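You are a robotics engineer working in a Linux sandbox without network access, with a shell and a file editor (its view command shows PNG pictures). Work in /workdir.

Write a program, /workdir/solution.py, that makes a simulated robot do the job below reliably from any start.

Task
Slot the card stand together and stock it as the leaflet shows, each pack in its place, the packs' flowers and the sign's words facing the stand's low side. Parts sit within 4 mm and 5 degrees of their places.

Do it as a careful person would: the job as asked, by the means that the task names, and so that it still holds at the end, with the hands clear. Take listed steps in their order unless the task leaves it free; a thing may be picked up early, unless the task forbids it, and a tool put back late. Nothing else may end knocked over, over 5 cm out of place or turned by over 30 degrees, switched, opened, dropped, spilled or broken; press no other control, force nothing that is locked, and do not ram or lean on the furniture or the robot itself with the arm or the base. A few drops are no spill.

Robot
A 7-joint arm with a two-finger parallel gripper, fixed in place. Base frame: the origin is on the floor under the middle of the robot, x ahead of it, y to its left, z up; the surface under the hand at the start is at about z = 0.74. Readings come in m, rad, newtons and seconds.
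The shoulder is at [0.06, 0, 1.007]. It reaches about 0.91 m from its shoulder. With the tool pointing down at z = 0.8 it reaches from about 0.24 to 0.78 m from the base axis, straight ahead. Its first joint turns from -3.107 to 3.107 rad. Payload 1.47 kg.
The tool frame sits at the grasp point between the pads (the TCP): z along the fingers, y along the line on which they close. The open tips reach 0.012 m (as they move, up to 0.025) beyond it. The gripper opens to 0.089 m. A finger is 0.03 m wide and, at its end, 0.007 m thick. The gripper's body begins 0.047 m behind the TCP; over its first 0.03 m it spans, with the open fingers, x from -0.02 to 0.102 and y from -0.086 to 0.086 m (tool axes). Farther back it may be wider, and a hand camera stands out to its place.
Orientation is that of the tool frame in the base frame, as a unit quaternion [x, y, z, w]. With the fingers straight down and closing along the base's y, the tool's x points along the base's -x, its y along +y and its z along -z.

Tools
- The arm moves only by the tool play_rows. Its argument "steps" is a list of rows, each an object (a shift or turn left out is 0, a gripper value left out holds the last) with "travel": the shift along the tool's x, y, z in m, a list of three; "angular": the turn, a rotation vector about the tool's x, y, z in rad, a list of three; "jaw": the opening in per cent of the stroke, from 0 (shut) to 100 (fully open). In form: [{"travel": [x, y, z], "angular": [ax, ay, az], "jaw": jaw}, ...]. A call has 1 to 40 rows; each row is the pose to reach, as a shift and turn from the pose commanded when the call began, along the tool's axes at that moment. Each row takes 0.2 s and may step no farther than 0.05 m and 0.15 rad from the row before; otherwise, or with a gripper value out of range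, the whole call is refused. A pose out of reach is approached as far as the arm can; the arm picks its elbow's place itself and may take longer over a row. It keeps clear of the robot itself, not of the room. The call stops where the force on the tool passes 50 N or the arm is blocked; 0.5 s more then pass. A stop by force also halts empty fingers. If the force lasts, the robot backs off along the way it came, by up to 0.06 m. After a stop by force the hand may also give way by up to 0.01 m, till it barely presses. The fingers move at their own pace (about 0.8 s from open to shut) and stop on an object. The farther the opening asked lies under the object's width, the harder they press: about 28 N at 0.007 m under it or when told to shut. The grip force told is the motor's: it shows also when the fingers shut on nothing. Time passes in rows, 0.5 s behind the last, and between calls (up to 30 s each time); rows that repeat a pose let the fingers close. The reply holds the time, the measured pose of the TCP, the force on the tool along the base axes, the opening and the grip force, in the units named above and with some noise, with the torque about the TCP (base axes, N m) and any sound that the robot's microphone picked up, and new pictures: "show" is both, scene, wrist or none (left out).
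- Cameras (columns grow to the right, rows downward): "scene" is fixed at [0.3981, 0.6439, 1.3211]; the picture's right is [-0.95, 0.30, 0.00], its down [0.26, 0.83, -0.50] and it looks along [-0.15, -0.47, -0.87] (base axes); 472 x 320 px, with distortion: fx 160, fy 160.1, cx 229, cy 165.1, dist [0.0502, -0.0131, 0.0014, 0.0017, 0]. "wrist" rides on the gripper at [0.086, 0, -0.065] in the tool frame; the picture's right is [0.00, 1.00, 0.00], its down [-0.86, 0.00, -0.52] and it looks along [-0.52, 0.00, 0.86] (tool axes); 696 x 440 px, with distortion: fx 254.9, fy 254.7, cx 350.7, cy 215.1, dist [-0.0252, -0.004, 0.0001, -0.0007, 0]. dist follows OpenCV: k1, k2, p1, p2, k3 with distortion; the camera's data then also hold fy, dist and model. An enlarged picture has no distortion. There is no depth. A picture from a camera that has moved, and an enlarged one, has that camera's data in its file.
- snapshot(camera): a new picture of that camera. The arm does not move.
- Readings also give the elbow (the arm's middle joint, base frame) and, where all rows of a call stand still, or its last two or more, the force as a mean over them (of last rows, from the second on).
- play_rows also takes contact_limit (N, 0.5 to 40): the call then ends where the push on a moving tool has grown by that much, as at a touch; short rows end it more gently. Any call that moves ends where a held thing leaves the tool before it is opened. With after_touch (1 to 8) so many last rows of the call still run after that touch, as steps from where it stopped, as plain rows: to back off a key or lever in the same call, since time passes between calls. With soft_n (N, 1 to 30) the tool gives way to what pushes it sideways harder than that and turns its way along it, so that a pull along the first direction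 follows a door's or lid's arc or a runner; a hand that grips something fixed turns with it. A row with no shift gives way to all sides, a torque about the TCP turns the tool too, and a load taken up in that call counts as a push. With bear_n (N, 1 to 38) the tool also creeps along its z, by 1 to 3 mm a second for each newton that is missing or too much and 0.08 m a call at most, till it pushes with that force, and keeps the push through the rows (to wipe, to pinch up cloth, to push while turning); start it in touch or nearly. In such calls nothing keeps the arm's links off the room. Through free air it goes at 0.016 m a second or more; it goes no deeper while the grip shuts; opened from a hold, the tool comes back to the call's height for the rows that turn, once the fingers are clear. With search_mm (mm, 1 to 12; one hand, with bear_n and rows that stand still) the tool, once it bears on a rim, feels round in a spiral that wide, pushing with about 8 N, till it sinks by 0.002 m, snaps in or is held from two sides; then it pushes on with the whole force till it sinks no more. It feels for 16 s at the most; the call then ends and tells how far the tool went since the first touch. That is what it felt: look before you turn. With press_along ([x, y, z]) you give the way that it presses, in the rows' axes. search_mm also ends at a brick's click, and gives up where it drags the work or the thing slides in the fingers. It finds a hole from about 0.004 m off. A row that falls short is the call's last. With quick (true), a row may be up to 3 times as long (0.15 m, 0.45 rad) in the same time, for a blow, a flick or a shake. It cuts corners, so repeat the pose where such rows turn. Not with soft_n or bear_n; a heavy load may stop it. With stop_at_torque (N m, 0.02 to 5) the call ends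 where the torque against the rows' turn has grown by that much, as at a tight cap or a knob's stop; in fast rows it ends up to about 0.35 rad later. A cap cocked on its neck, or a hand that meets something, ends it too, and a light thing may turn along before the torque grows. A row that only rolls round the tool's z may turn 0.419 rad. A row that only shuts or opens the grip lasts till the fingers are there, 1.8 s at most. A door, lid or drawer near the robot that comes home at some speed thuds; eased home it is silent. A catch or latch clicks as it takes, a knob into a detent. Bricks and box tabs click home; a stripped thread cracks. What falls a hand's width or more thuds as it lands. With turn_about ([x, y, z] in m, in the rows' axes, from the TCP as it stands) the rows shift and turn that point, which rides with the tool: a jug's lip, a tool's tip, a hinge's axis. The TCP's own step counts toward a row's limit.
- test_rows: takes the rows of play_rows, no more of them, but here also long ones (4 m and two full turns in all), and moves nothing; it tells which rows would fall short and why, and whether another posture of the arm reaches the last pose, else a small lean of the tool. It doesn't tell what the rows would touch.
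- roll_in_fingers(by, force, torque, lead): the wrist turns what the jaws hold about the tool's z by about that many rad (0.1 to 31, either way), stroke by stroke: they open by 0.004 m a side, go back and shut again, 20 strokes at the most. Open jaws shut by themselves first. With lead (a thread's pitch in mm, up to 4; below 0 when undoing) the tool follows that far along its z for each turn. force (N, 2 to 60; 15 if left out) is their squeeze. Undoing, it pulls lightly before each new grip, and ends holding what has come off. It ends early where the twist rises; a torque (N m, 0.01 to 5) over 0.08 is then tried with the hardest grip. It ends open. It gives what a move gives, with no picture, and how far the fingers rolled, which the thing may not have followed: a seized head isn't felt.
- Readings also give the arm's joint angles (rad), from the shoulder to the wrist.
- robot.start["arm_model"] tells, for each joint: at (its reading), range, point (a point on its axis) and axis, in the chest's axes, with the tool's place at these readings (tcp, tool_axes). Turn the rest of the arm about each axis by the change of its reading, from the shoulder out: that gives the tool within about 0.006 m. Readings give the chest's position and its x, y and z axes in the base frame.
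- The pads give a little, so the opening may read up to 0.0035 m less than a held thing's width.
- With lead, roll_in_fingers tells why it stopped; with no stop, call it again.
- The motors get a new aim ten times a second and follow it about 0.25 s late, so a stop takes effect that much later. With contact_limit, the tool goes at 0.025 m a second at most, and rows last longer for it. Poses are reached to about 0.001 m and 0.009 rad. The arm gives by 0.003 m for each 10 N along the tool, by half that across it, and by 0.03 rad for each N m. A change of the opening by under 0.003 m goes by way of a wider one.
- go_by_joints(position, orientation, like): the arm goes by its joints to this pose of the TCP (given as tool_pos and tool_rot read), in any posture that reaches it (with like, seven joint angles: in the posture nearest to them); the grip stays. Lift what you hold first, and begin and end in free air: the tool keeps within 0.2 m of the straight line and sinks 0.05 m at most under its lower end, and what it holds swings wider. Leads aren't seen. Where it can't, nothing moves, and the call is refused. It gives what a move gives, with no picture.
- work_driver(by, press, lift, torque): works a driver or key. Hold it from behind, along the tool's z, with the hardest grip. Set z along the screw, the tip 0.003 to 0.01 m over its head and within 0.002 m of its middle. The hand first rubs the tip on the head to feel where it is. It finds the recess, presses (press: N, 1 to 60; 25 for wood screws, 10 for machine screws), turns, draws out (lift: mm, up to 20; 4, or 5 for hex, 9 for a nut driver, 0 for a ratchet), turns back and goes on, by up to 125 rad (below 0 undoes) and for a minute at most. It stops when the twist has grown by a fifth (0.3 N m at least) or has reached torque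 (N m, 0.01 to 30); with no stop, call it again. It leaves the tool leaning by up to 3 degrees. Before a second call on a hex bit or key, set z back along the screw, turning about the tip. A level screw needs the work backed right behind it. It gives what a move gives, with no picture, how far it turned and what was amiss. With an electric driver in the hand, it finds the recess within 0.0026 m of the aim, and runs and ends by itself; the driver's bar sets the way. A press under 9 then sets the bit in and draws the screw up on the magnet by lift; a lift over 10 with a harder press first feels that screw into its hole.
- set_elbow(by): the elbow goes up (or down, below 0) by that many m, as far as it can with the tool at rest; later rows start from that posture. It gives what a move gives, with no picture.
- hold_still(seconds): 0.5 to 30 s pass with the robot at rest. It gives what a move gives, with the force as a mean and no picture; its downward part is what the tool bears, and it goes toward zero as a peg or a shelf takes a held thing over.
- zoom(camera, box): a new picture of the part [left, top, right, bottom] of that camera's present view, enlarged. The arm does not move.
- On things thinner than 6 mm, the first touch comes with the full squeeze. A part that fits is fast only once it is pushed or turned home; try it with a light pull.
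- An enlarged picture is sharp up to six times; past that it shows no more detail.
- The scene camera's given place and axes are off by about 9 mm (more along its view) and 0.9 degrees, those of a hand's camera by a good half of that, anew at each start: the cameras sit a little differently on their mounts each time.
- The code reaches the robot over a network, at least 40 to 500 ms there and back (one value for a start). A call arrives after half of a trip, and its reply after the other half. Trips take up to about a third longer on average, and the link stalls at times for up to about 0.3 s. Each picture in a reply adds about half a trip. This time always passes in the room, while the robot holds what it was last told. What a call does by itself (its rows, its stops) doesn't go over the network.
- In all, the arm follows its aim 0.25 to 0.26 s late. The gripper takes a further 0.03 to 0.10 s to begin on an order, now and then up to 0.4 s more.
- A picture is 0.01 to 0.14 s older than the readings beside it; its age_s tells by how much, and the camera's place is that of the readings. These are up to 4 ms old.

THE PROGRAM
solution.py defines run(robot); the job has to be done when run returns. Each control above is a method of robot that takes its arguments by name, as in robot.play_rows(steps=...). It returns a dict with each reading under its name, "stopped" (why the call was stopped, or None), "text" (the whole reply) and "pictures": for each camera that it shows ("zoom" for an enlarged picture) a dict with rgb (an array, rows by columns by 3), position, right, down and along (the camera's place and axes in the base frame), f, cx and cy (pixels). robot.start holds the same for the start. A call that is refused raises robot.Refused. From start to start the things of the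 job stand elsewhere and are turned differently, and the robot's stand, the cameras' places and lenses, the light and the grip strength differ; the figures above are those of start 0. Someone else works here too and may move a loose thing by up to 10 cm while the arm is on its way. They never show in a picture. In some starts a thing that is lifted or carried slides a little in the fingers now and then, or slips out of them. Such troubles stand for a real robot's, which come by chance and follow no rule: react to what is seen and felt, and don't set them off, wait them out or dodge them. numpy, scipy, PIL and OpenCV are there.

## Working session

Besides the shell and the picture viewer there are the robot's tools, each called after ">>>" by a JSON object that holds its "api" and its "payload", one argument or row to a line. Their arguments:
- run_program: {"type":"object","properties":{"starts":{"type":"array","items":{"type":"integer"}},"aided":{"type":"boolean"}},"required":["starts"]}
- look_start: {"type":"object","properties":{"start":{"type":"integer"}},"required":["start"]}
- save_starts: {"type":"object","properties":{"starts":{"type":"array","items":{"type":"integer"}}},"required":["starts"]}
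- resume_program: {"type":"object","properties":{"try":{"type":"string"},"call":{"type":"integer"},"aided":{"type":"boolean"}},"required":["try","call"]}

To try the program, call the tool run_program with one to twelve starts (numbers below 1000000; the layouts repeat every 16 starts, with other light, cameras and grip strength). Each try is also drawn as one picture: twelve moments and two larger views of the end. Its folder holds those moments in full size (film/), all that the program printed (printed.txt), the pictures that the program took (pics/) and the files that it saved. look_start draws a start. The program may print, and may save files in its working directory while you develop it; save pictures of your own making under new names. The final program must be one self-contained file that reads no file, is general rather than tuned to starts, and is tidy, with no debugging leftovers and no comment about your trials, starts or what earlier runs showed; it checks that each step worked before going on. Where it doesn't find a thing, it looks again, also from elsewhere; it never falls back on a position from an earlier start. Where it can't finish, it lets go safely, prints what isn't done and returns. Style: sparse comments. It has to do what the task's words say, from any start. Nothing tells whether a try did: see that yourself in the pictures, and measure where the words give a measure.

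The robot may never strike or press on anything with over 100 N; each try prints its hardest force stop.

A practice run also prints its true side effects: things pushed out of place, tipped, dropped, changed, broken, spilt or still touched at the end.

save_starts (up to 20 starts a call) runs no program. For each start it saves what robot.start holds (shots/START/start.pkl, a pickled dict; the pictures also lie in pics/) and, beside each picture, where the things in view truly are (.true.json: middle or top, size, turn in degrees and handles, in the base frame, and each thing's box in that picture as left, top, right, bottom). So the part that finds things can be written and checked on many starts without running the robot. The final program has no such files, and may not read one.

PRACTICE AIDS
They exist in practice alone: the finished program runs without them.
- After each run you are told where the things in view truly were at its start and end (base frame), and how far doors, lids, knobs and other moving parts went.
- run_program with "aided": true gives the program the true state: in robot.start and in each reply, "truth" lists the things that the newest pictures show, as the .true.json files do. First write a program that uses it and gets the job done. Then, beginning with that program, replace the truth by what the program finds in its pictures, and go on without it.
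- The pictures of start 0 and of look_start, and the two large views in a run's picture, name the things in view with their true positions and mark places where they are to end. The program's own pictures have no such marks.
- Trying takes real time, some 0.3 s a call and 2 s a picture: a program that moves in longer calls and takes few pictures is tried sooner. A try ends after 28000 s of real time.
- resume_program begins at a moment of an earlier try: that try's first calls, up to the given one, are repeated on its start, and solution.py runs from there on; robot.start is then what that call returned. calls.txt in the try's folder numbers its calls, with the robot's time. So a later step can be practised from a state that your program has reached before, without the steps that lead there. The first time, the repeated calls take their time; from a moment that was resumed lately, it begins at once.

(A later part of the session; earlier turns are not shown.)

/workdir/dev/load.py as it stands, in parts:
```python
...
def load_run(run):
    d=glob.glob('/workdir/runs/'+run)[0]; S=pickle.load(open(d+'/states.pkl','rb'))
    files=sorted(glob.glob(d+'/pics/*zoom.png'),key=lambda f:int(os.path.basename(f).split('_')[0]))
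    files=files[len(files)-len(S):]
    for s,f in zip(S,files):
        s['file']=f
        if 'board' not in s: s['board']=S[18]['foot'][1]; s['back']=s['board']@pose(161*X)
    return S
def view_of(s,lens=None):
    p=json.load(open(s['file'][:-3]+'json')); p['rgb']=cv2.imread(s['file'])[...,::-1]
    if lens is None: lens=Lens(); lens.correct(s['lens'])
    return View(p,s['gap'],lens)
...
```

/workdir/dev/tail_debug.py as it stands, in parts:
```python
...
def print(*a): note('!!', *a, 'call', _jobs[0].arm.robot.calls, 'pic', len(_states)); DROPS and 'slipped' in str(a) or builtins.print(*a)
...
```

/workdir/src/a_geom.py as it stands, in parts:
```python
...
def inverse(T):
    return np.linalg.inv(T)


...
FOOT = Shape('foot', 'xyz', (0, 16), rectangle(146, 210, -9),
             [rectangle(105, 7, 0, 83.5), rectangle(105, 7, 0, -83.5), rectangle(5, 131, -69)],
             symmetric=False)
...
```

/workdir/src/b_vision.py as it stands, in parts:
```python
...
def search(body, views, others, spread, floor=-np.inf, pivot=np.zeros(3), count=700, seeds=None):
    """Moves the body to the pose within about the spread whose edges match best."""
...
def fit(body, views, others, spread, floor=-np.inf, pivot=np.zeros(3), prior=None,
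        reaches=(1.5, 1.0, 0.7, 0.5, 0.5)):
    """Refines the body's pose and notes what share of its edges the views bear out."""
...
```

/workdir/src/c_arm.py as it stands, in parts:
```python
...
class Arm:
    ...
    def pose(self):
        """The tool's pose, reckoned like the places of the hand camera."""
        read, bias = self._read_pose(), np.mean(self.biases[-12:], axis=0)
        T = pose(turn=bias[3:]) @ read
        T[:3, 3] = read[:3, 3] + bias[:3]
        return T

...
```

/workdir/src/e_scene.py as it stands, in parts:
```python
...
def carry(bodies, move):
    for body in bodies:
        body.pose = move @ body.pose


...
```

```bash
cd /workdir && sed -n 284,312p src/g_job.py; cat src/f_grasp.py; cat dev/load.py
```

```text
    def pick(self, step, hold):
        arm, scene, body, grasp = self.arm, self.scene, step.part, hold.on(step.part)
        *_, clear = self.planner.way_up(grasp, hold.opening)
        self.travel(clear, hold.opening)
        body.support = 0.0
        for goal in (clear, grasp):
            arrived = self.move(goal, pace=4.9, limit=5, rest=1) or apart(arm.pose, goal)[0] < 2.5
            if not arrived:
                break
        if arrived:
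            arm.set_gap(0)
        note('  gap', round(arm.gap, 1), hold.width, arm.reply['force'], show(inverse(grasp) @ arm.pose))  #dbg
        widest = hold.width + 2.5 if hold.entry is None else hold.opening - 2
        if not (arrived and hold.width - 3.6 < arm.gap < widest):
            arm.set_gap(hold.opening)
            self.move(shifted(arm.aim, (clear - grasp)[:3, 3]), pace=5, rest=0)
            raise Setback('the fingers did not close on it as planned')
        slid = inverse(grasp) @ arm.pose
        hold.tool = hold.tool @ pose(slid[:3, 3] * (1, 0, 1), turn_of(slid) * Y)
        self.held, self.hold, self.held_for = body, hold, step
        scene.loose.remove(body)
        if hold.grip:
            view = self.close_up()
            seen = Body(body.shape, view.tool @ inverse(hold.tool))
            fit(seen, [view], scene.bodies, (1, 1, 1, 0.003, 0.003, 0.01), pivot=np.array(hold.grip.watched))
            self.watch = Watch(seen, view, scene.bodies, hold.grip.axis)
        self.draw_out()

    def draw_out(self):


# ---------------------------------------------------------------- where to hold and where to set down

STEEPEST = np.radians(62)
DRAG_GAP = 8
SKEWS = np.radians((0, 15, -15, 30, -30, 40, -40))
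TIPPED = [np.array([i * 0.77, 0, j * 0.64]) for i in (1, -1) for j in (1, -1)]
RESTS = {SIDE: [Z, -X], SHELF: [Z, -Z, *TIPPED], DIVIDER: [Z, X, -X, Y, -Y], PACK: [Z, Y, -Y, -X, X],
         TALL_PANEL: [Z, Y, -Y, -Z], LOW_PANEL: [Z, Y, -Y, X, -X], SIGN: [Z, Y, -Y, X, -X]}


@dataclass(eq=False)
class Hold:
    """The tool's pose in a part's axes, the width between the pads, and how wide they come and go.

    Fingers that come at an edge askew, from the pose `entry`, turn the part as they lift it.
    """
    tool: np.ndarray
    width: float
    opening: float
    grip: Grip = None
    entry: np.ndarray = None

    def on(self, body):
        return body.pose @ (self.tool if self.entry is None else self.entry)


def crowds(body, other):
    return norm(body.points - other.middle).min() < other.shape.radius + 45


def way_out(tool):
    """The steepest way along which the open fingers leave a thing."""
    return unit(Z - tool[:3, 1] * tool[2, 1])


@lru_cache(maxsize=None)
def pinches(shape):
    """Places where the pads can close on a part, from its faces or its edges: (point, axis, width)."""
    found, ring = [], np.insert(shape.loops[0], 2, np.mean(shape.span), axis=1) @ shape.basis
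    depths = np.arange(0.5, FULL_GAP - 8, 0.25)
    for a, b in zip(ring, np.roll(ring, -1, 0)):
        inward = np.cross(Z, unit(b - a) @ shape.basis.T) @ shape.basis
        count = int(norm(b - a) / 14 + 0.6)
        for point in a + np.outer(np.arange(count) + 0.5, b - a) / max(count, 1):
            across = depths[shape.distance(point + np.outer(depths, inward)) > 0].min(initial=np.inf)
            found.append((point + min(6, across / 2) * inward, shape.basis[2], np.ptp(shape.span)))
            if across < FULL_GAP and inward.sum() > 0:
                found.append((point + across / 2 * inward, inward, across))
    return found


class Planner:
    def __init__(self, scene, kinematics):
        self.scene, self.kinematics = scene, kinematics

    def reaches(self, *poses, easily=False):
        """Whether the arm can take these poses with the forearm clear of everything."""
        k = self.kinematics
        postures = (k.solve(T) if easily else k.posture(T) for T in poses)
        return all(joints is not None and self.scene.lift_needed(k.forearm(joints), 10) < 0 for joints in postures)

    def way_up(self, tool, opening):
        """Poses by which the open hand leaves this one, until it is above all that is near."""
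        for distance in (0, 12, 28, 45, 65, 85, 110, 140):
            T = shifted(tool, distance * way_out(tool))
            yield T
            if distance > 40 and self.scene.lift_needed(apply(T, hand_points(opening)[::9]), 6) < 0:
                return

    def has_room(self, body, tool, width, opening, margin):
        """Whether the hand can come to this pose, shut on the body, open and leave."""
        sweep = chain([(tool, width)], ((T, opening) for T in self.way_up(tool, opening)))
        return all(self.scene.clearance(apply(T, hand_points(gap)), body, margin) >= margin for T, gap in sweep)

    def fitting_hold(self, step):
        """The pose of the part's model and a hold with which it can go straight to its seat, or None."""
        scene, shape, usual = self.scene, step.shape, GRIPS[step.shape]
        width, seat = shape.size @ usual.axis, step.pose_at(scene.foot, step.drop)
        poses = sorted((b.pose for b in step.part.twins if b.pose[2, 2] > 0.6), key=lambda T: apart(T, seat)[1])
        for (easily, margin, slack), T, grip, lean, rise in product(
                ((True, 1.4, 14), (False, 1.2, 8), (False, 0.5, 4)),
                poses, (usual, usual.mirrored()), usual.leans, (0, 2, 3.5, 5)):
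            hold = Hold(shifted(grip.tool(lean, width), rise * Z), width, width + slack, grip)
            grasp, seated = T @ hold.tool, seat @ hold.tool
            if (angle_between(grasp[:3, 2], -Z) < STEEPEST
                    and scene.clearance(apply(seated, hand_points(width + grip.slack)), step.part) > grip.slack / 6
                    and self.has_room(step.part, grasp, width, hold.opening, margin)
                    and self.reaches(grasp, shifted(grasp, (shape.size[2] + 15) * Z), seated, easily=easily)):
                return T, hold
        return None

    def lowered(self, body, point, axis, width, direction, skew):
        """The deepest hold at this pinch that has room, or None, and its pad area."""
        square = frame(point, np.cross(axis, direction), axis, direction)
        askew = square @ pose(turn=skew * X) @ pose(4 * skew * Y)
        tool = body.pose @ askew
        up, pad = way_out(tool), (PAD + tip_reach(width) * Z) @ tool[:3, :3].T
        leading = pad[pad @ up < (pad @ up).min() + 2].mean(0)
        tool = shifted(tool, -leading + ((leading - pad) @ up).max() * up)
        hands = [apply(tool, hand_points(gap)) for gap in (width, min(width + 6, FULL_GAP))]
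        lowest = np.array([hand[hand[:, 2].argmin()] for hand in hands])
        deepest = np.minimum.accumulate(lowest[:, 2] - self.scene.ground(lowest, body) - 1.3) / up[2]
        sinks = np.unique(np.minimum.outer((14, 8, 4, 1), deepest))[::-1]
        for aside, sink, slack in product((0, 10, -10) if width > np.ptp(body.shape.span) else (0,), sinks, (12, 6)):
            entry = inverse(body.pose) @ shifted(tool, aside * np.cross(up, tool[:3, 1]) - sink * up)
            hold = Hold(square @ inverse(askew) @ entry, width, min(width + slack + round(18 * abs(skew)), FULL_GAP),
                        entry=entry if skew else None)
            pads = [apply(hold.tool, PAD + (0, y * (width / 2 - 0.6), tip_reach(width))) for y in (1, -1)]
            area = (np.maximum(*map(body.shape.distance, pads)) < 0).sum()
            if (area >= (170 if skew else 14) and body.shape.distance(apply(entry, hand_points(hold.opening))).min() > 2
                    and self.has_room(body, hold.on(body), width, hold.opening, 1.2)):
                return hold, area
        return None, 0

    def can_lift(self, body, hold, easily=False):
        grasp = hold.on(body)
        *_, clear = self.way_up(grasp, hold.opening)
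        lifted = shifted(grasp, (body.corners[:, 2].max() + 90 - grasp[2, 3]) * Z)
        return self.reaches(grasp, clear, lifted, easily=easily)

    def open_pinches(self, body):
        """Those pinches that have room for a fingertip on either side."""
        for point, axis, width in pinches(body.shape):
            tips = apply(body.pose, point + np.outer((1, -1), axis) * (width / 2 + 8))
            if self.scene.clearance(tips + 0.4 * np.ptp(body.shape.span) * Z, body) > 0:
                yield point, axis, width

    def holds_for(self, body, up, tries=500):
        """Holds on a stray part with which it can be set down with that axis up, with their costs."""
        options, shape, now_up = [], body.shape, body.pose[2, :3]
        for (point, axis, width), angle in product(self.open_pinches(body), np.radians(np.arange(0, 360, 15))):
            first = unit(np.cross(axis, np.roll(axis, 1)))
            direction = first * np.cos(angle) + np.cross(axis, first) * np.sin(angle)
            at_thin_edge = width == np.ptp(shape.span) <= 6 and shape.distance(point - 7 * direction) > 0
            for skew in SKEWS if at_thin_edge else SKEWS[:1]:
                leans = (angle_between(direction * np.cos(skew) - axis * np.sin(skew), -now_up),
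                         angle_between(direction, -unit(up)))
                if max(leans) < STEEPEST:
                    cost = norm(point - shape.centroid) / 60 + np.square(leans).sum() + 2 * abs(skew)
                    options += [(cost, point, side * axis, width, direction, side * skew) for side in (1, -1)]
        for cost, *pinch in sorted(options, key=lambda option: option[0])[:tries]:
            hold, area = self.lowered(body, *pinch)
            if (hold and (apply(hold.tool, hand_points(hold.opening)) @ up).min() > (shape.corners @ up).min() - 1
                    and self.can_lift(body, hold)):
                yield cost - 0.5 * np.log(min(area, 300)) - 0.5 * self.can_lift(body, hold, True), hold

    def spots(self, body, up):
        """Poses that rest the body on free mat with that axis up, roomy and near ones first."""
        scene, shape, cell = self.scene, body.shape, 2
        size = BOARD.size[:2]
        corner = scene.board.pose @ pose((*BOARD.low[:2], 0))
        free = np.zeros((size[::-1] / cell).astype(int), np.uint8)
        free[8:-8, 12:-1] = 1
        for other in scene.bodies:
            if other is not body:
                outline = apply(inverse(corner), other.corners)[:, :2] / cell
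                cv2.fillConvexPoly(free, cv2.convexHull(outline.astype(np.int32)), 0)
        room = cv2.distanceTransform(free, cv2.DIST_L2, 5) * cell
        places, ranked = np.argwhere(room[::7, ::7] > 12)[:, ::-1] * 7 * cell, []
        for yaw in np.arange(8) * np.pi / 4:
            rest = pose(turn=yaw * Z) @ turning(unit(up), Z) @ pose(-shape.middle)
            height = scene.level + MAT_TOP - corner[2, 3] - apply(rest, shape.corners)[:, 2].min()
            cells = ((places[:, None] + apply(rest, shape.points[::4])[:, :2]) / cell).astype(int)
            cells = cells.clip(0, np.array(room.shape[::-1]) - 1)
            turn = apart(corner @ rest, body.pose)[1]
            for place, least in zip(places, room[cells[..., 1], cells[..., 0]].min(1)):
                if least > 10:
                    T = corner @ shifted(rest, (*place, height))
                    way = norm(apply(T, shape.middle)[:2] - body.middle[:2])
                    # a tall panel that toppled behind the stand would be out of the hand's reach
                    hemmed_in = shape is TALL_PANEL and place[0] + BOARD.low[0] > FOOT.high[0]
                    ranked.append((0.06 * way + 4 * turn + 100 * hemmed_in - min(least, 36), T))
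        return [T for _, T in sorted(ranked, key=lambda entry: entry[0])]

    def slots(self, body, up):
        """Poses that stand a thin part in a free slot of the panels' rack with that axis up."""
        if np.ptp(body.shape.span) > 4 or up[0]:
            return []
        rest = turning(up, Z) @ pose(-body.shape.middle)
        rest = shifted(rest, (RACKED[LOW_PANEL][0] - apply(rest, body.shape.corners)[:, 2].min()) * Z)
        stood = [Body(body.shape, self.scene.board.pose @ pose((x, y, 0)) @ flip @ rest)
                 for x, y, flip in product(COMB_SLOTS, [np.mean(COMBS)] if up[2] else COMBS, FLIPS[:2])]
        others = [other for other in self.scene.things if other is not body]
        return sorted((b.pose for b in stood if all(gap_between(b, other) > 5 for other in others)),
                      key=lambda T: np.dot(apart(T, body.pose), (1, 100)))

    def leads_on(self, step, T, handier):
        """Whether the part could go from this pose to its seat or to one of the handier rests."""
        body, before = step.part, step.part.pose
        body.pose = T
        found = self.fitting_hold(step) or any(any(self.holds_for(body, up, 60)) for up in handier)
        body.pose = before
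        return bool(found)

    def spot_for(self, step, hold, rank):
        """A pose in which the part, so held, can be set down in its rest of that rank, or None."""
        body, tried, (*handier, up) = step.part, list(step.used_spots), RESTS[step.shape][:rank + 1]
        if angle_between(hold.tool[:3, 2], -unit(up)) > STEEPEST:
            return None
        falls_flat = np.count_nonzero(up) > 1
        for T in self.slots(body, up) + self.spots(body, up):
            if (len(tried) < 90 and all(np.dot(apart(T, other), (1, 100)) > 35 for other in tried)
                    and not (step.makes_way_for and crowds(replace(body, pose=T), step.makes_way_for))):
                tried.append(T)
                tool, rise = T @ hold.tool, 8 if body.shape is SHELF else 3
                if (self.has_room(body, shifted(tool, rise * Z), hold.width, hold.opening, 3)
                        and self.reaches(tool, shifted(tool, 80 * Z), easily=True)
                        and (falls_flat or self.leads_on(step, T, handier))):
                    return T
        return None

    def turning_hold(self, step):
        """A hold with which a stray part can be set down so that it is handier, or None."""
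        for rank, up in enumerate(RESTS[step.shape]):
            ranked = sorted(islice(self.holds_for(step.part, up), 30), key=lambda entry: entry[0])
            first = step.misses % max(len(ranked), 1)
            for _, hold in (ranked[first:] + ranked[:first])[:6 if rank else 20]:
                if self.spot_for(step, hold, rank) is not None:
                    return hold
        return None

    def presses(self, body):
        """Poses in which the fingertips rest on the middle of a part."""
        above = apply(body.pose, body.shape.centroid) + 40 * Z
        for lean, swing in product((0, 25), (0, 1.57, -1.57, 2.8)):
            tool = hand_at(above, heading(yaw_of(self.scene.board.pose) + swing), lean) @ pose(-tip_reach(DRAG_GAP) * Z)
            for _ in range(5):
                tool = shifted(tool, -body.distance(apply(tool, hand_points(DRAG_GAP))).min() * Z)
            yield tool

    def drag_for(self, step):
        """Where to press on a part that lies about flat, and a shift that gives room to grasp it, or None."""
        scene, body = self.scene, step.part
        if abs(body.pose[2, :3] @ body.shape.basis[2]) < 0.8 or body.middle[2] > scene.level + 35:
            return None
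        presses = list(self.presses(body))
        for length, k in product((18, 35, 60, 85, 110, 140)[step.drags:], range(8)):
            side = heading(yaw_of(scene.board.pose) + k * np.pi / 4)
            way = np.outer(np.arange(length, 0, -6), side)
            if all(scene.clearance(body.points + by + 2.5 * Z, body) > 0 for by in way):
                stops = [0 * Z, *way[::3]]
                roomy = next((T for T in presses
                              if all(self.has_room(body, shifted(T, by), DRAG_GAP, DRAG_GAP, 2) for by in stops)
                              and self.reaches(T, shifted(T, 80 * Z), shifted(T, way[0]), easily=True)), None)
                if roomy is not None and self.leads_on(step, shifted(body.pose, way[1]), RESTS[step.shape]):
                    return roomy, way[0]
        return None
import pickle,time,sys,numpy as np
np.set_printoptions(precision=2,suppress=True,linewidth=170)
import glob
for f in sorted(glob.glob('/workdir/src/[a-z]_*.py')):
    exec(open(f).read())
exec(open('/workdir/dev/tail_debug.py').read()); print=note=builtins.print; Job.__init__=_init; Arm.picture=_picture
def draw(view,bodies,others=None,floor=-1e9,scale=1):
    im=cv2.resize(view.rgb.astype(np.uint8),None,fx=scale,fy=scale,interpolation=cv2.INTER_CUBIC)
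    for b in bodies:
        s=Sighting(b,view,others or bodies,floor)
        for p in view.project(apply(b.pose,s.points)):
            cv2.circle(im,tuple(np.rint(((p+.5)*scale-.5)*16).astype(int)),12,(255,0,0),-1,cv2.LINE_AA,4)
    return im
def save(name,ims,cols):
    h=max(i.shape[0] for i in ims);w=max(i.shape[1] for i in ims)
    out=np.zeros((h*((len(ims)+cols-1)//cols),w*cols,3),np.uint8)
    for k,i in enumerate(ims): out[k//cols*h:k//cols*h+i.shape[0],k%cols*w:k%cols*w+i.shape[1]]=i
    cv2.imwrite(name,out[...,::-1])
def show(T): return '%s %s'%(T[:3,3],np.degrees(turn_of(T)))
import json,os
SH={s.name:s for s in (FOOT,SIDE,SHELF,TALL_PANEL,LOW_PANEL,DIVIDER,PACK,SIGN)}
unpack=_unpack; scene_of=_scene
def load_run(run):
    d=glob.glob('/workdir/runs/'+run)[0]; S=pickle.load(open(d+'/states.pkl','rb'))
    files=sorted(glob.glob(d+'/pics/*zoom.png'),key=lambda f:int(os.path.basename(f).split('_')[0]))
    files=files[len(files)-len(S):]
    for s,f in zip(S,files):
        s['file']=f
        if 'board' not in s: s['board']=S[18]['foot'][1]; s['back']=s['board']@pose(161*X)
    return S
def view_of(s,lens=None):
    p=json.load(open(s['file'][:-3]+'json')); p['rgb']=cv2.imread(s['file'])[...,::-1]
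    if lens is None: lens=Lens(); lens.correct(s['lens'])
    return View(p,s['gap'],lens)
KL=np.array([1,1,1,1e3,1e3,1e3,1e3])
```

```bash
cd /workdir && for s in 256 252; do echo == $s; grep -n -m3 -B14 -A12 "stand was not found" runs/042_start$s/log.txt | cut -c1-200 | head -60; done
```

```text
== 256
148-  down -0.0 -3 [-1.6, -1.5, 5.9] None
149-  foot 0.94 [0.28 0.13 0.05] [0.   0.   0.01]
150-  seen 0.95 [ 0.26 -0.37 -0.07] [-0.1  -0.33 -0.05]
151-hues []
152-front tall panel 422.5 call 212
153-  hold True 4.0 18.0 [ -0.   -10.59  95.71] [-113.44 -113.44  -25.15] lean 25
154-  elbow [1.108, 0.333, 0.061, 1.822, 0.508, 0.878, -1.503] None [1.36 2.8  0.41] [ 0.11  0.22 -0.08]
155-  look 0.96 [-0.24  0.07 -0.01] [0.04 0.03 0.  ]
156-  gap 4.0 4.0 [-0.2, 0.0, 0.1] [0.02 0.42 0.24] [-0.2  -0.05  0.12]
157-INJECT 11 15
158-!! front tall panel: it slipped out of the fingers call 223 pic 74
159-  foot 0.52 [-0.44 -0.3  -0.05] [ 0.    0.   -0.09]
160-  foot 0.57 [-0.58 -0.    0.01] [0.   0.   0.01]
161-  foot 0.62 [-0.44 -0.28 -0.03] [ 0.    0.   -0.12]
162:!! front tall panel: the stand was not found call 234 pic 78
163-  foot 0.6 [-0.16 -0.38 -0.1 ] [ 0.    0.   -0.08]
164-  foot 0.58 [-0.45 -0.43 -0.01] [ 0.    0.   -0.15]
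165-  foot 0.62 [-0.35 -0.29  0.13] [ 0.    0.   -0.13]
166:!! front tall panel: the stand was not found call 243 pic 82
167-  foot 0.61 [-0.12 -0.21 -0.1 ] [ 0.    0.   -0.14]
168-  foot 0.58 [-0.31 -0.56 -0.03] [ 0.    0.   -0.11]
169-  foot 0.61 [-0.32 -0.45  0.33] [ 0.    0.   -0.14]
170:!! front tall panel: the stand was not found call 252 pic 86
171-  foot 0.6 [-0.17 -0.51 -0.06] [ 0.    0.   -0.12]
172-  foot 0.58 [-0.51 -0.31 -0.02] [ 0.    0.   -0.04]
173-  foot 0.62 [-0.49 -0.3   0.06] [ 0.   0.  -0.1]
174-!! front tall panel: the stand was not found call 261 pic 90
175-  foot 0.61 [-0.19 -0.39 -0.09] [ 0.    0.   -0.12]
176-  foot 0.59 [-0.51 -0.04 -0.01] [ 0.    0.   -0.04]
177-  foot 0.62 [-0.45 -0.3   0.03] [ 0.    0.   -0.06]
178-!! front tall panel: the stand was not found call 270 pic 94
179-  foot 0.6 [-0.18 -0.66  0.02] [ 0.    0.   -0.07]
180-  foot 0.6 [-0.43 -0.02  0.01] [ 0.    0.   -0.01]
181-  foot 0.63 [-0.51 -0.27  0.29] [ 0.    0.   -0.07]
182-!! front tall panel: the stand was not found call 279 pic 98
== 252
219-  foot 0.95 [-0.28 -0.01  0.01] [0.   0.   0.07]
220-  down -0.7 -3 [0.3, 0.1, 3.4] None
221-  foot 0.92 [-0.36  0.14 -0.01] [ 0.    0.   -0.06]
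222-  seen 0.94 [ 0.65 -0.27 -0.55] [ 0.06 -0.04  0.05]
223-hues []
224-low panel 972.3 call 418
225-  hold True 4.0 18.0 [-0.    0.   75.05] [127.28 127.28   0.  ] lean 0
226-  look 0.88 [ 0.03 -0.    0.03] [-0.01  0.18 -0.05]
227-  gap 4.0 4.0 [-0.5, 0.1, 0.7] [0.77 0.   0.13] [-0.07 -0.16 -0.02]
228-INJECT 12 16
229-!! low panel: it slipped out of the fingers call 428 pic 144
230-  foot 0.43 [-0.14 -0.11 -0.12] [ 0.    0.   -0.08]
231-  foot 0.54 [ 0.33 -0.43  0.01] [ 0.    0.   -0.14]
232-  foot 0.58 [ 0.53 -0.28  0.04] [ 0.    0.   -0.13]
233:!! low panel: the stand was not found call 439 pic 148
234-  foot 0.58 [ 0.36 -0.3  -0.23] [ 0.    0.   -0.02]
235-  foot 0.52 [ 0.53 -0.39  0.02] [ 0.    0.   -0.04]
236-  foot 0.58 [ 0.58 -0.19  0.15] [ 0.    0.   -0.05]
237:!! low panel: the stand was not found call 448 pic 152
238-  foot 0.58 [ 0.11 -0.1  -0.14] [ 0.    0.   -0.06]
239-  foot 0.52 [-0.08 -0.53  0.01] [ 0.    0.   -0.12]
240-  foot 0.57 [ 0.4  -0.15 -0.01] [0.   0.   0.04]
241:!! low panel: the stand was not found call 457 pic 156
242-  foot 0.58 [ 0.27  0.09 -0.16] [ 0.    0.   -0.04]
243-  foot 0.52 [ 0.48 -0.05  0.03] [ 0.    0.   -0.06]
244-  foot 0.58 [0.52 0.01 0.06] [ 0.    0.   -0.07]
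245-!! low panel: the stand was not found call 466 pic 160
246-  foot 0.58 [ 0.31 -0.08 -0.19] [ 0.    0.   -0.03]
247-  foot 0.53 [ 0.33 -0.12  0.02] [ 0.    0.   -0.02]
248-  foot 0.59 [ 0.26 -0.09  0.07] [ 0.    0.   -0.05]
249-!! low panel: the stand was not found call 475 pic 164
250-  foot 0.58 [ 0.23 -0.31 -0.07] [ 0.    0.   -0.01]
251-  foot 0.53 [ 0.38 -0.06  0.03] [ 0.    0.   -0.06]
252-  foot 0.59 [ 0.42 -0.16  0.03] [ 0.    0.   -0.06]
253-!! low panel: the stand was not found call 484 pic 168
```

```bash
cd /workdir && cat dev/p.py | head -40; python3 dev/p.py 3 0.8 042:256:74 042:256:75 042:256:76 042:252:144 042:252:145 042:252:146; cat src/b_vision.py | sed -n 1,260p
```

```text
exec(open('/workdir/dev/load.py').read())
cols,scale=int(sys.argv[1]),float(sys.argv[2]); ims=[]; C={}
for a in sys.argv[3:]:
    mark=a.endswith('m'); r,st,i=a.rstrip('m').split(':'); run='%03d_start%s'%(int(r),st)
    if run not in C: C[run]=load_run(run)
    s=C[run][int(i)]; v=view_of(s); B=O=[]
    if mark:
        sc=scene_of(s); B=sc.things; O=sc.bodies
        if s['held']: h=unpack(s['held']); h.pose=v.tool@s['in_hand']; B=B+[h]; O=O+[h]
    im=draw(v,B,O,scale=scale); cv2.putText(im,a,(3,12),0,.45,(255,255,0)); ims.append(im)
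save('/tmp/m.png',ims,cols)


# ---------------------------------------------------------------- vision

LENS_SPREAD = np.array([6, 6, 12, 0.01, 0.01, 0.01, 0.001])


def smooth(image, sigma):
    return cv2.GaussianBlur(image.astype(np.float32, copy=False), (0, 0), sigma)


def edge_map(rgb, valid):
    """Edges of about equal weight, as doubled gradient angles in two channels."""
    soft = smooth(rgb, 0.8)
    gx, gy = (cv2.Sobel(soft, cv2.CV_32F, *d, scale=1 / 8) for d in ((1, 0), (0, 1)))
    ones = np.ones(3, np.float32)
    xx, yy, xy = (gx * gx) @ ones, (gy * gy) @ ones, (gx * gy) @ ones
    weight = valid / (0.6 * (xx + yy) + 0.6 * smooth(xx + yy, 1.5) + 25)
    return np.dstack([(xx - yy) * weight, 2 * xy * weight]).astype(np.float32)


class Lens:
    """What the hand camera's given place and focal length are off by."""

    def __init__(self):
        self.correct(np.zeros(7))

    def correct(self, error):
        self.error, self.pose, self.stretch = error, pose(error[:3], error[3:6]), 1 + error[6]


class View:
    def __init__(self, picture, gap, lens):
        self.rgb = np.ascontiguousarray(picture['rgb'], np.uint8)
        self.given = frame(np.array(picture['position']) * 1000,
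                           picture['right'], picture['down'], picture['along'])
        self.tool = self.given @ inverse(CAMERA)
        self.given_f = picture['f']
        self.centre = np.array([picture['cx'], picture['cy']]) - 0.5
        self.size = np.array(self.rgb.shape[1::-1])
        self.lens = lens
        self.free = self._free_of_fingers(gap)
        self.bare = np.zeros(self.free.shape, np.uint8)  # how many pixels deep in bare mat
        self._edges = {}

    @property
    def pose(self):
        return self.given @ self.lens.pose

    @property
    def eye(self):
        return self.pose[:3, 3]

    @property
    def f(self):
        return self.given_f * self.lens.stretch

    def _free_of_fingers(self, gap):
        free = np.zeros(self.rgb.shape[:2], np.uint8)
        free[3:-3, 3:-3] = 1
        rim = 1.0 if self.lens.error.any() else 10.0
        for block in finger_blocks(gap, 99) + [block_points(BODY_BLOCKS[0], 99)]:
            hull = cv2.convexHull(self.project(apply(self.tool, block)).clip(-9999, 9999).astype(np.int32))
            cv2.fillConvexPoly(free, hull, 0)
            cv2.polylines(free, [hull], True, 0, int(rim * self.f / 50) + 1)
        return free

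    def local(self, points):
        return (points - self.eye) @ self.pose[:3, :3]

    def project(self, points):
        q = self.local(points)
        return self.centre + self.f * q[..., :2] / np.maximum(q[..., 2:], 1.0)

    def lift_to(self, pixels, heights):
        rays = np.insert((pixels - self.centre) / self.f, 2, 1, axis=-1) @ self.pose[:3, :3].T
        return self.eye + rays * ((heights - self.eye[2]) / rays[..., 2])[..., None]

    def scale_at(self, point):
        return self.f / max(self.local(point)[2], 40.0)

    def cell(self, pixels):
        i = np.rint(pixels).clip(0, self.size - 1).astype(int)
        return i[..., 1], i[..., 0]

    def sees(self, points, bodies):
        seen = self.free[self.cell(self.project(points))] > 0
        seen[seen] = in_sight(points[seen], self.eye, bodies)
        return seen

    def edges(self, blur):
        level = max(0, int(round(2 * np.log2(max(blur, 1.0)))))
        if not self._edges:
            self._edges[None] = edge_map(self.rgb, self.free * (self.bare < 3)).astype(np.float16)
        if level not in self._edges:
            sigma = 2 ** (level / 2)
            self._edges[level] = (smooth(self._edges[None], sigma) * sigma).astype(np.float16)
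        return self._edges[level]

    def edge_along(self, pixels, t, blur):
        cells = self.cell(pixels)
        e = self.edges(blur)[cells]
        return (e[..., 0] * (t[..., 1] ** 2 - t[..., 0] ** 2) - e[..., 1] * 2 * t[..., 0] * t[..., 1]
                - (self.bare[cells] > 1 + 1.5 * blur))

    def match(self, points, tangents, poses, blur):
        """How well the edge points lie on the picture's edges, for each pose."""
        turns = poses[:, :3, :3].transpose(0, 2, 1)
        world = points @ turns + poses[:, None, :3, 3]
        pixels = self.project(world)
        along = unit(self.project(world + tangents @ turns) - pixels)
        return self.edge_along(pixels, along, blur * self.scale_at(world[0].mean(0))).mean(1)

    def without(self, bodies, tint=None):
        """A copy that is blind along the edges of these bodies and takes that tint for bare mat."""
        rest = copy(self)
        rest.free, rest._edges = self.free.copy(), {}
        if tint is not None:
            bare = self.free * (abs(tint_of(smooth(self.rgb, 1.0)) - tint) < 0.15) * (self.rgb.max(2) < 240)
            rest.bare = cv2.distanceTransform(bare, cv2.DIST_L2, 3).clip(0, 255).astype(np.uint8)
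        for body in bodies:
            seen = Sighting(body, self, bodies)
            dashes = seen.points[:, None] + seen.tangents[:, None] * [[-2], [2]]
            cv2.polylines(rest.free, list(np.rint(self.project(apply(body.pose, dashes))).astype(np.int32)),
                          False, 0, 3)
        return rest

    def nearest_edges(self, pixels, normals, reach):
        """Offset to the likeliest edge along each normal, and that edge's contrast."""
        half = np.ceil(reach.max() * 1.5) + 1
        steps = np.arange(-half, half + 0.1, 0.5)
        along = normals[:, ::-1] * (1, -1)
        profile = 0
        for k in (-1.5, -0.5, 0.5, 1.5):
            at = (pixels + k * along)[:, None] + steps[:, None] * normals[:, None]
            profile = profile + cv2.remap(self.rgb, at.astype(np.float32), None, cv2.INTER_CUBIC,
                                          borderMode=cv2.BORDER_REPLICATE) / 4
        slope = norm(profile[:, 3:] - profile[:, :-3]) / 1.5
        a, b, c = slope[:, :-2], slope[:, 1:-1], slope[:, 2:]
        offsets = steps[2:-3] + 0.25 + 0.25 * (a - c) / np.minimum(a - 2 * b + c, -1e-6)
        merit = ((b >= a) & (b > c)) * b ** 0.7 * np.exp(-0.5 * (offsets / reach[:, None]) ** 2)
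        best = np.arange(len(b)), merit.argmax(1)
        return offsets[best].clip(-half, half), b[best] * (merit[best] > 0)


class Sighting:
    """The edge points of one body, and of those that ride on it, that one view shows."""

    def __init__(self, body, view, others, floor=-np.inf):
        self.view, rows = view, []
        for member in (body, *body.riders):
            shape, world = member.shape, member.points
            to_eye = unit(apply(inverse(member.pose), view.eye) - shape.points)
            facing = np.maximum((to_eye * shape.first).sum(1), (to_eye * shape.second).sum(1))
            keep = (facing > 0.08) & (world[:, 2] > floor)
            keep[keep] = view.sees(world[keep], [member] + [b for b in others if b is not member])
            into = inverse(body.pose) @ member.pose
            rows.append((apply(into, shape.points[keep]), shape.tangents[keep] @ into[:3, :3].T,
                         np.where(shape.outer[keep], 1.0, 0.15)))
        self.points, self.tangents, self.weights = map(np.concatenate, zip(*rows))

    def scores(self, poses, blur):
        pick = slice(None, None, len(self.points) // 250 + 1)
        return len(self.points) * np.concatenate(
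            [self.view.match(self.points[pick], self.tangents[pick], poses[i:i + 2000], blur)
             for i in range(0, len(poses), 2000)])

    def measure(self, T, reach):
        """Pixel misfits, their weights, and their derivatives by the body's and the lens's errors."""
        view = self.view
        world = apply(T, self.points)
        q, pixels = view.local(world), view.project(world)
        normals = unit(view.project(world + self.tangents @ T[:3, :3].T) - pixels)[:, ::-1] * (1, -1)
        scale = view.f / np.maximum(q[:, 2], 20)
        window = (reach * scale).clip(1.0, 25)
        misfit, contrast = view.nearest_edges(pixels, normals, window)
        slant = (normals * q[:, :2]).sum(1) / q[:, 2]
        pull = scale[:, None] * np.column_stack([normals, -slant])
        on_body = pull @ view.pose[:3, :3].T @ T[:3, :3]
        slopes = np.column_stack([on_body, np.cross(self.points, on_body),
                                  -pull, -np.cross(q, pull), view.f * slant])
        clear = ((contrast - 3) / 6).clip(0, 1) * (view.bare[view.cell(pixels + misfit[:, None] * normals)] < 3)
        spread = 0.6 + 0.15 * scale
        weights = self.weights * clear / spread ** 2 / (1 + (2 * misfit / window) ** 2) ** 2
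        hits = clear * (abs(misfit) < 0.6 + 0.45 * scale)
        return misfit, weights, slopes, hits


def sightings_of(body, views, others, floor):
    found = [Sighting(body, view, others, floor) for view in views]
    return [s for s in found if len(s.points) >= 8]


def perturbed(T, twists, pivot):
    moves = np.tile(np.eye(4), (len(twists), 1, 1))
    moves[:, :3, :3] = Rotation.from_rotvec(twists[:, 3:]).as_matrix()
    moves[:, :3, 3] = twists[:, :3] + pivot - moves[:, :3, :3] @ pivot
    return T @ moves


def search(body, views, others, spread, floor=-np.inf, pivot=np.zeros(3), count=700, seeds=None):
    """Moves the body to the pose within about the spread whose edges match best."""
    sightings = sightings_of(body, views, others, floor)
    if not sightings:
        return
    random = np.random.default_rng(0)
    spread = np.array(spread, float)
    best, blur = np.zeros((1, 6)) if seeds is None else seeds, spread[:3].max() / 3
    for share in (1, 0.35, 0.12) if seeds is None else (1, 1, 0.35, 0.12):
        twists = best[random.integers(len(best), size=count)] + random.normal(size=(count, 6)) * spread * share
        twists = np.vstack([best, twists])
        poses = perturbed(body.pose, twists, pivot)
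        order = np.argsort(-sum(s.scores(poses, blur * share ** 0.7) for s in sightings))
        best = twists[order[:count // 60]]
    body.pose = poses[order[0]]


def fit(body, views, others, spread, floor=-np.inf, pivot=np.zeros(3), prior=None,
        reaches=(1.5, 1.0, 0.7, 0.5, 0.5)):
    """Refines the body's pose and notes what share of its edges the views bear out."""
    prior = body.pose if prior is None else prior
    about = np.eye(6)
    about[:3, 3:] = np.cross(pivot, np.eye(3))
    stiffness = about.T @ np.diag(1 / np.array(spread, float) ** 2) @ about
    sightings = sightings_of(body, views, others, floor)
    body.support = 0.0
    if not sightings:
        return body.support
    for reach in reaches:
        misfit, weights, slopes, hits = map(
            np.concatenate, zip(*(s.measure(body.pose, reach) for s in sightings)))
        slopes, off = slopes[:, :6], inverse(prior) @ body.pose
        step = np.linalg.solve(slopes.T * weights @ slopes + stiffness,
                               slopes.T @ (weights * misfit) - stiffness @ np.r_[off[:3, 3], turn_of(off)])
        body.pose = body.pose @ pose(step[:3], step[3:])
    shares = np.concatenate([s.weights for s in sightings])
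    body.support = hits @ shares / (shares.sum() + 2 * len(views) + 2)
    return body.support


def reconcile(lens, body, views, poses):
    """Sets the lens's errors and the body's pose so as to explain the pose that each view gave."""
    corners, first = body.shape.corners, body.pose
    seen = [view.project(apply(T, corners)) for view, T in zip(views, poses)]

    def misfit(x):
        lens.correct(x[:7].copy())
        body.pose = first @ pose(x[7:10], x[10:])
        return np.r_[np.ravel([view.project(body.corners) for view in views]) - np.ravel(seen),
                     0.1 * x[:7] / LENS_SPREAD]

    misfit(least_squares(misfit, np.zeros(13), x_scale='jac').x)


def calibrate(lens, bodies, views, floors, reaches):
    """Fits the lens's errors together with the poses of bodies that stand upright."""
    count = len(bodies)
    stiffness = 1 / np.r_[np.tile([20, 20, 20, 0.01, 0.01, 0.1], count), LENS_SPREAD] ** 2
    for reach in reaches:
        matrix, pull = np.diag(stiffness), np.zeros(6 * count + 7)
```

View /tmp/m.png

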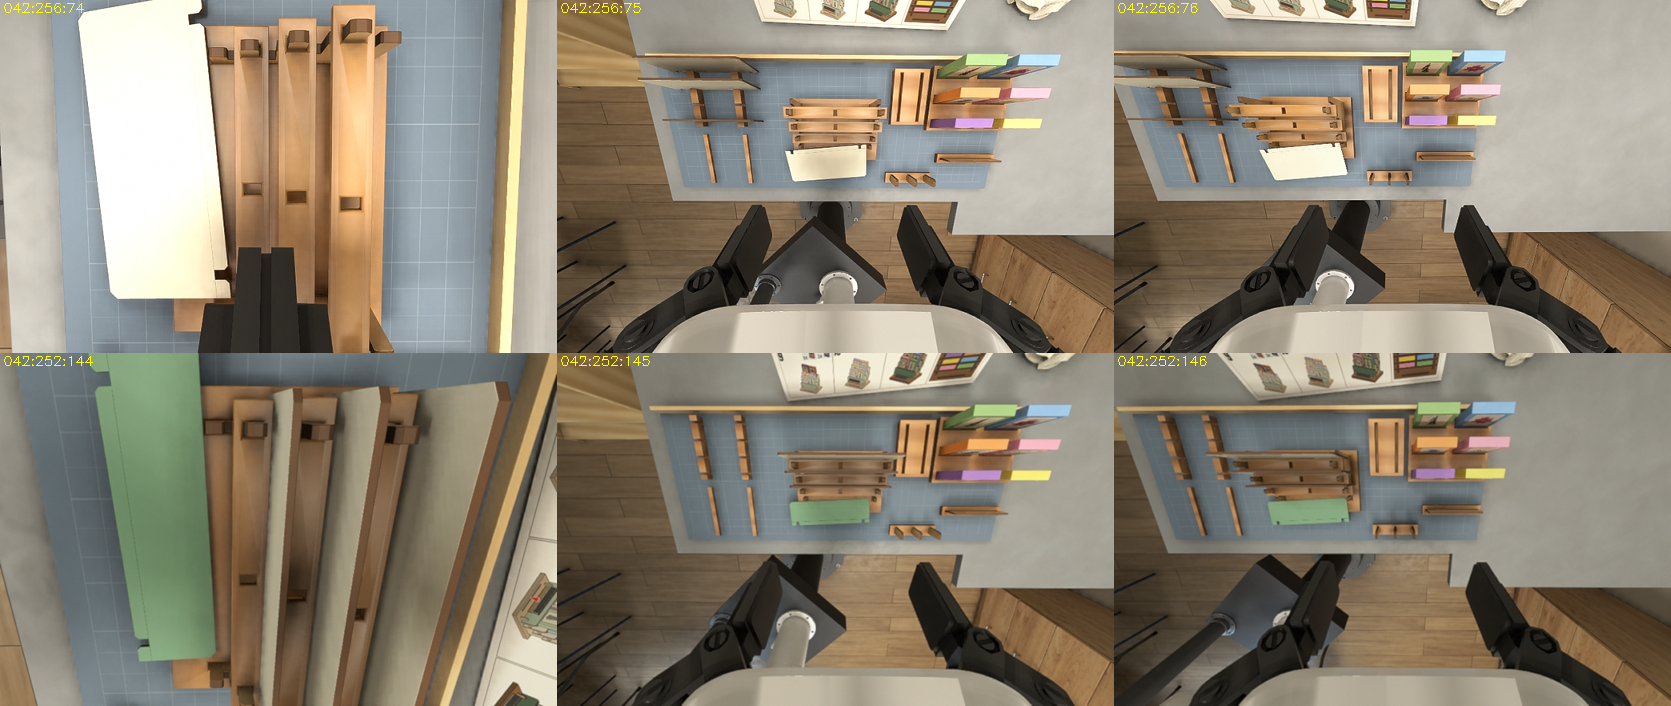

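```bash
cd /workdir && cat > /tmp/f1.py <<'E'
exec(open('/workdir/dev/load.py').read())
for run,pics in (('042_start256',(74,75,76,78)),('042_start252',(144,145,146,148))):
    S=load_run(run)
    for i in pics:
        s=S[i]; v=view_of(s); out=[]
        for d in ((0,0),(8,0),(0,12),(0,30),(27,0),(-30,0),(60,20)):
            sc=scene_of(s)
            carry(sc.stand, sc.foot.pose@pose((*d,0))@inverse(sc.foot.pose))
            others=[b for b in sc.bodies if b is not sc.foot]
            spread=np.array((2,2,.3,.001,.001,2.5/FOOT.radius))
            g=replace(sc.foot); search(g,[v],others,spread,sc.level+3,count=300); a=fit(g,[v],others,spread,sc.level+3)
            carry(sc.stand,g.pose@inverse(sc.foot.pose))
            g=replace(sc.foot,riders=tuple(sc.placed)); b=fit(g,[v],others,spread/4,sc.level+3)
            out.append('%.2f/%.2f'%(a,b))
        print(run,i,out)
E
python3 /tmp/f1.py; grep -n -B22 -A6 -m1 "no room to set" runs/042_start244/log.txt | cut -c1-220; grep -n -B6 -A8 "not where it was" runs/042_start422/log.txt | cut -c1-200
```

```text
042_start256 74 ['0.53/0.87', '0.44/0.50', '0.37/0.47', '0.39/0.50', '0.33/0.45', '0.37/0.33', '0.57/0.30']
042_start256 75 ['0.57/0.81', '0.48/0.45', '0.46/0.59', '0.46/0.50', '0.72/0.54', '0.38/0.42', '0.40/0.30']
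042_start256 76 ['0.64/0.84', '0.61/0.84', '0.50/0.71', '0.44/0.52', '0.63/0.48', '0.44/0.51', '0.64/0.39']
042_start256 78 ['0.60/0.90', '0.53/0.37', '0.33/0.54', '0.31/0.39', '0.61/0.46', '0.58/0.33', '0.16/0.26']
042_start252 144 ['0.43/0.82', '0.42/0.81', '0.09/0.52', '0.10/0.33', '0.40/0.33', '0.55/0.32', '0.11/0.21']
042_start252 145 ['0.53/0.79', '0.17/0.37', '0.45/0.54', '0.41/0.41', '0.43/0.43', '0.49/0.35', '0.48/0.29']
042_start252 146 ['0.59/0.75', '0.27/0.30', '0.46/0.62', '0.38/0.41', '0.54/0.38', '0.46/0.39', '0.42/0.31']
042_start252 148 ['0.58/0.87', '0.36/0.32', '0.35/0.55', '0.32/0.41', '0.47/0.41', '0.24/0.23', '0.29/0.25']
336-review low panel 0.9 [-0.29  0.22 -0.55] [ 0.04  0.07 -0.02] 
337-review divider 0.74 [-0.33 -0.55 -0.02] [-0.15  0.15 -0.17] 
338-middle divider 802.8 call 432
339-  hold True 6.0 20.0 [-11.     0.    68.93] [179.56   0.    12.56] lean 8
340-  look 0.92 [-0.15 -0.31 -0.04] [-0.13 -0.04  0.02]
341-  gap 6.2 6.0 [1.3, -1.0, -0.1] [ 0.57 -0.25 -0.16] [-0.02  0.4  -0.06]
342-    TRUE SLIP divider [ 0.08 -1.11 -3.44] 1
343-INJECT 9 14
344-!! middle divider: it slipped out of the fingers call 442 pic 144
345-  foot 0.96 [ 0.18  0.23 -0.28] [0.   0.   0.06]
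346-  board 0.94 [ 0.06 -0.17  0.  ] [0.   0.   0.01]
347-  foot 0.94 [-0.16 -0.25 -0.1 ] [ 0.    0.   -0.05]
348-  stray 0.87 [-134.66  -46.21    7.62] [1.   0.03 0.01]
349-  stray 0.7 [-134.22  -46.19    7.62] [ 1.   -0.   -0.05]
350-  stray 0.59 [-134.4   -45.84    9.82] [-0.98 -0.   -0.17]
351-  seen 0.94 [-163.54  -43.4   -67.43] [124.31  -4.02 125.11]
352-  seen 0.95 [-163.37  -43.58  -67.06] [124.42  -4.12 125.09]
353-  seen 0.96 [-163.4   -43.74  -66.82] [124.94  -4.4  125.16]
354-orient divider [0.948, 0.944, 0.633, 0.634]
355-hues []
356-  hold False 6 18 [16.09 -0.   31.  ] [-127.28    0.    127.28] lean 0
357-  gap 5.8 6 [-0.3, 0.5, -0.1] [ 1.66 -0.52  1.37] [ 0.07  0.04 -0.34]
358:!! middle divider: there is no room to set it down call 483 pic 155
359-  foot 0.93 [-0.05  0.02  0.25] [ 0.    0.   -0.12]
360-!! middle divider: there is no room to set it down call 485 pic 156
361-  foot 0.94 [-0.11  0.02  0.13] [0. 0. 0.]
362-!! middle divider: there is no room to set it down call 487 pic 157
363-  foot 0.93 [-0.04  0.01  0.04] [0.   0.   0.01]
364-!! middle divider: there is no room to set it down call 489 pic 158
330-  gap 17.7 18.0 [0.7, -1.1, 0.3] [-0.01  0.32  0.37] [-0.28 -0.04  0.4 ]
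331-    TRUE SLIP green card pack [-0.54  0.38 -3.3 ] 0
332-    TRUE SLIP green card pack [-0.17 -0.01 -4.14] 0
333-  watch 5 1.0
334-  held 0.86 [ 0.17  0.12 -0.12] [-0.2   0.    0.11]
335-  foot 0.0 [ 0. -0.  0.] [0. 0. 0.]
336:!! green pack: the stand is not where it was call 421 pic 137
337-  foot 0.0 [ 0. -0.  0.] [0. 0. 0.]
338-  foot 0.92 [-0.33  0.12 -0.03] [0.   0.   0.11]
339-  spot [ -54.12 -181.97   -1.5 ] [ -0.     0.   179.87]
340-    TRUE SLIP green card pack [ 0.01  0.45 -3.66] 1
341-  in hand 0.86 [-0.3   0.88 -0.49] [ 0.38  0.22 -0.12]
342-  set [ 0.41 -0.54 -0.15] [-0.06 -0.07  0.  ] [-0.7, -0.3, 0.5]
343-  seen 0.91 [ -29.58 -139.44  -55.34] [  0.49   0.   179.83]
344-  seen 0.87 [ -29.5  -139.35  -55.1 ] [  0.53   0.07 179.83]
```

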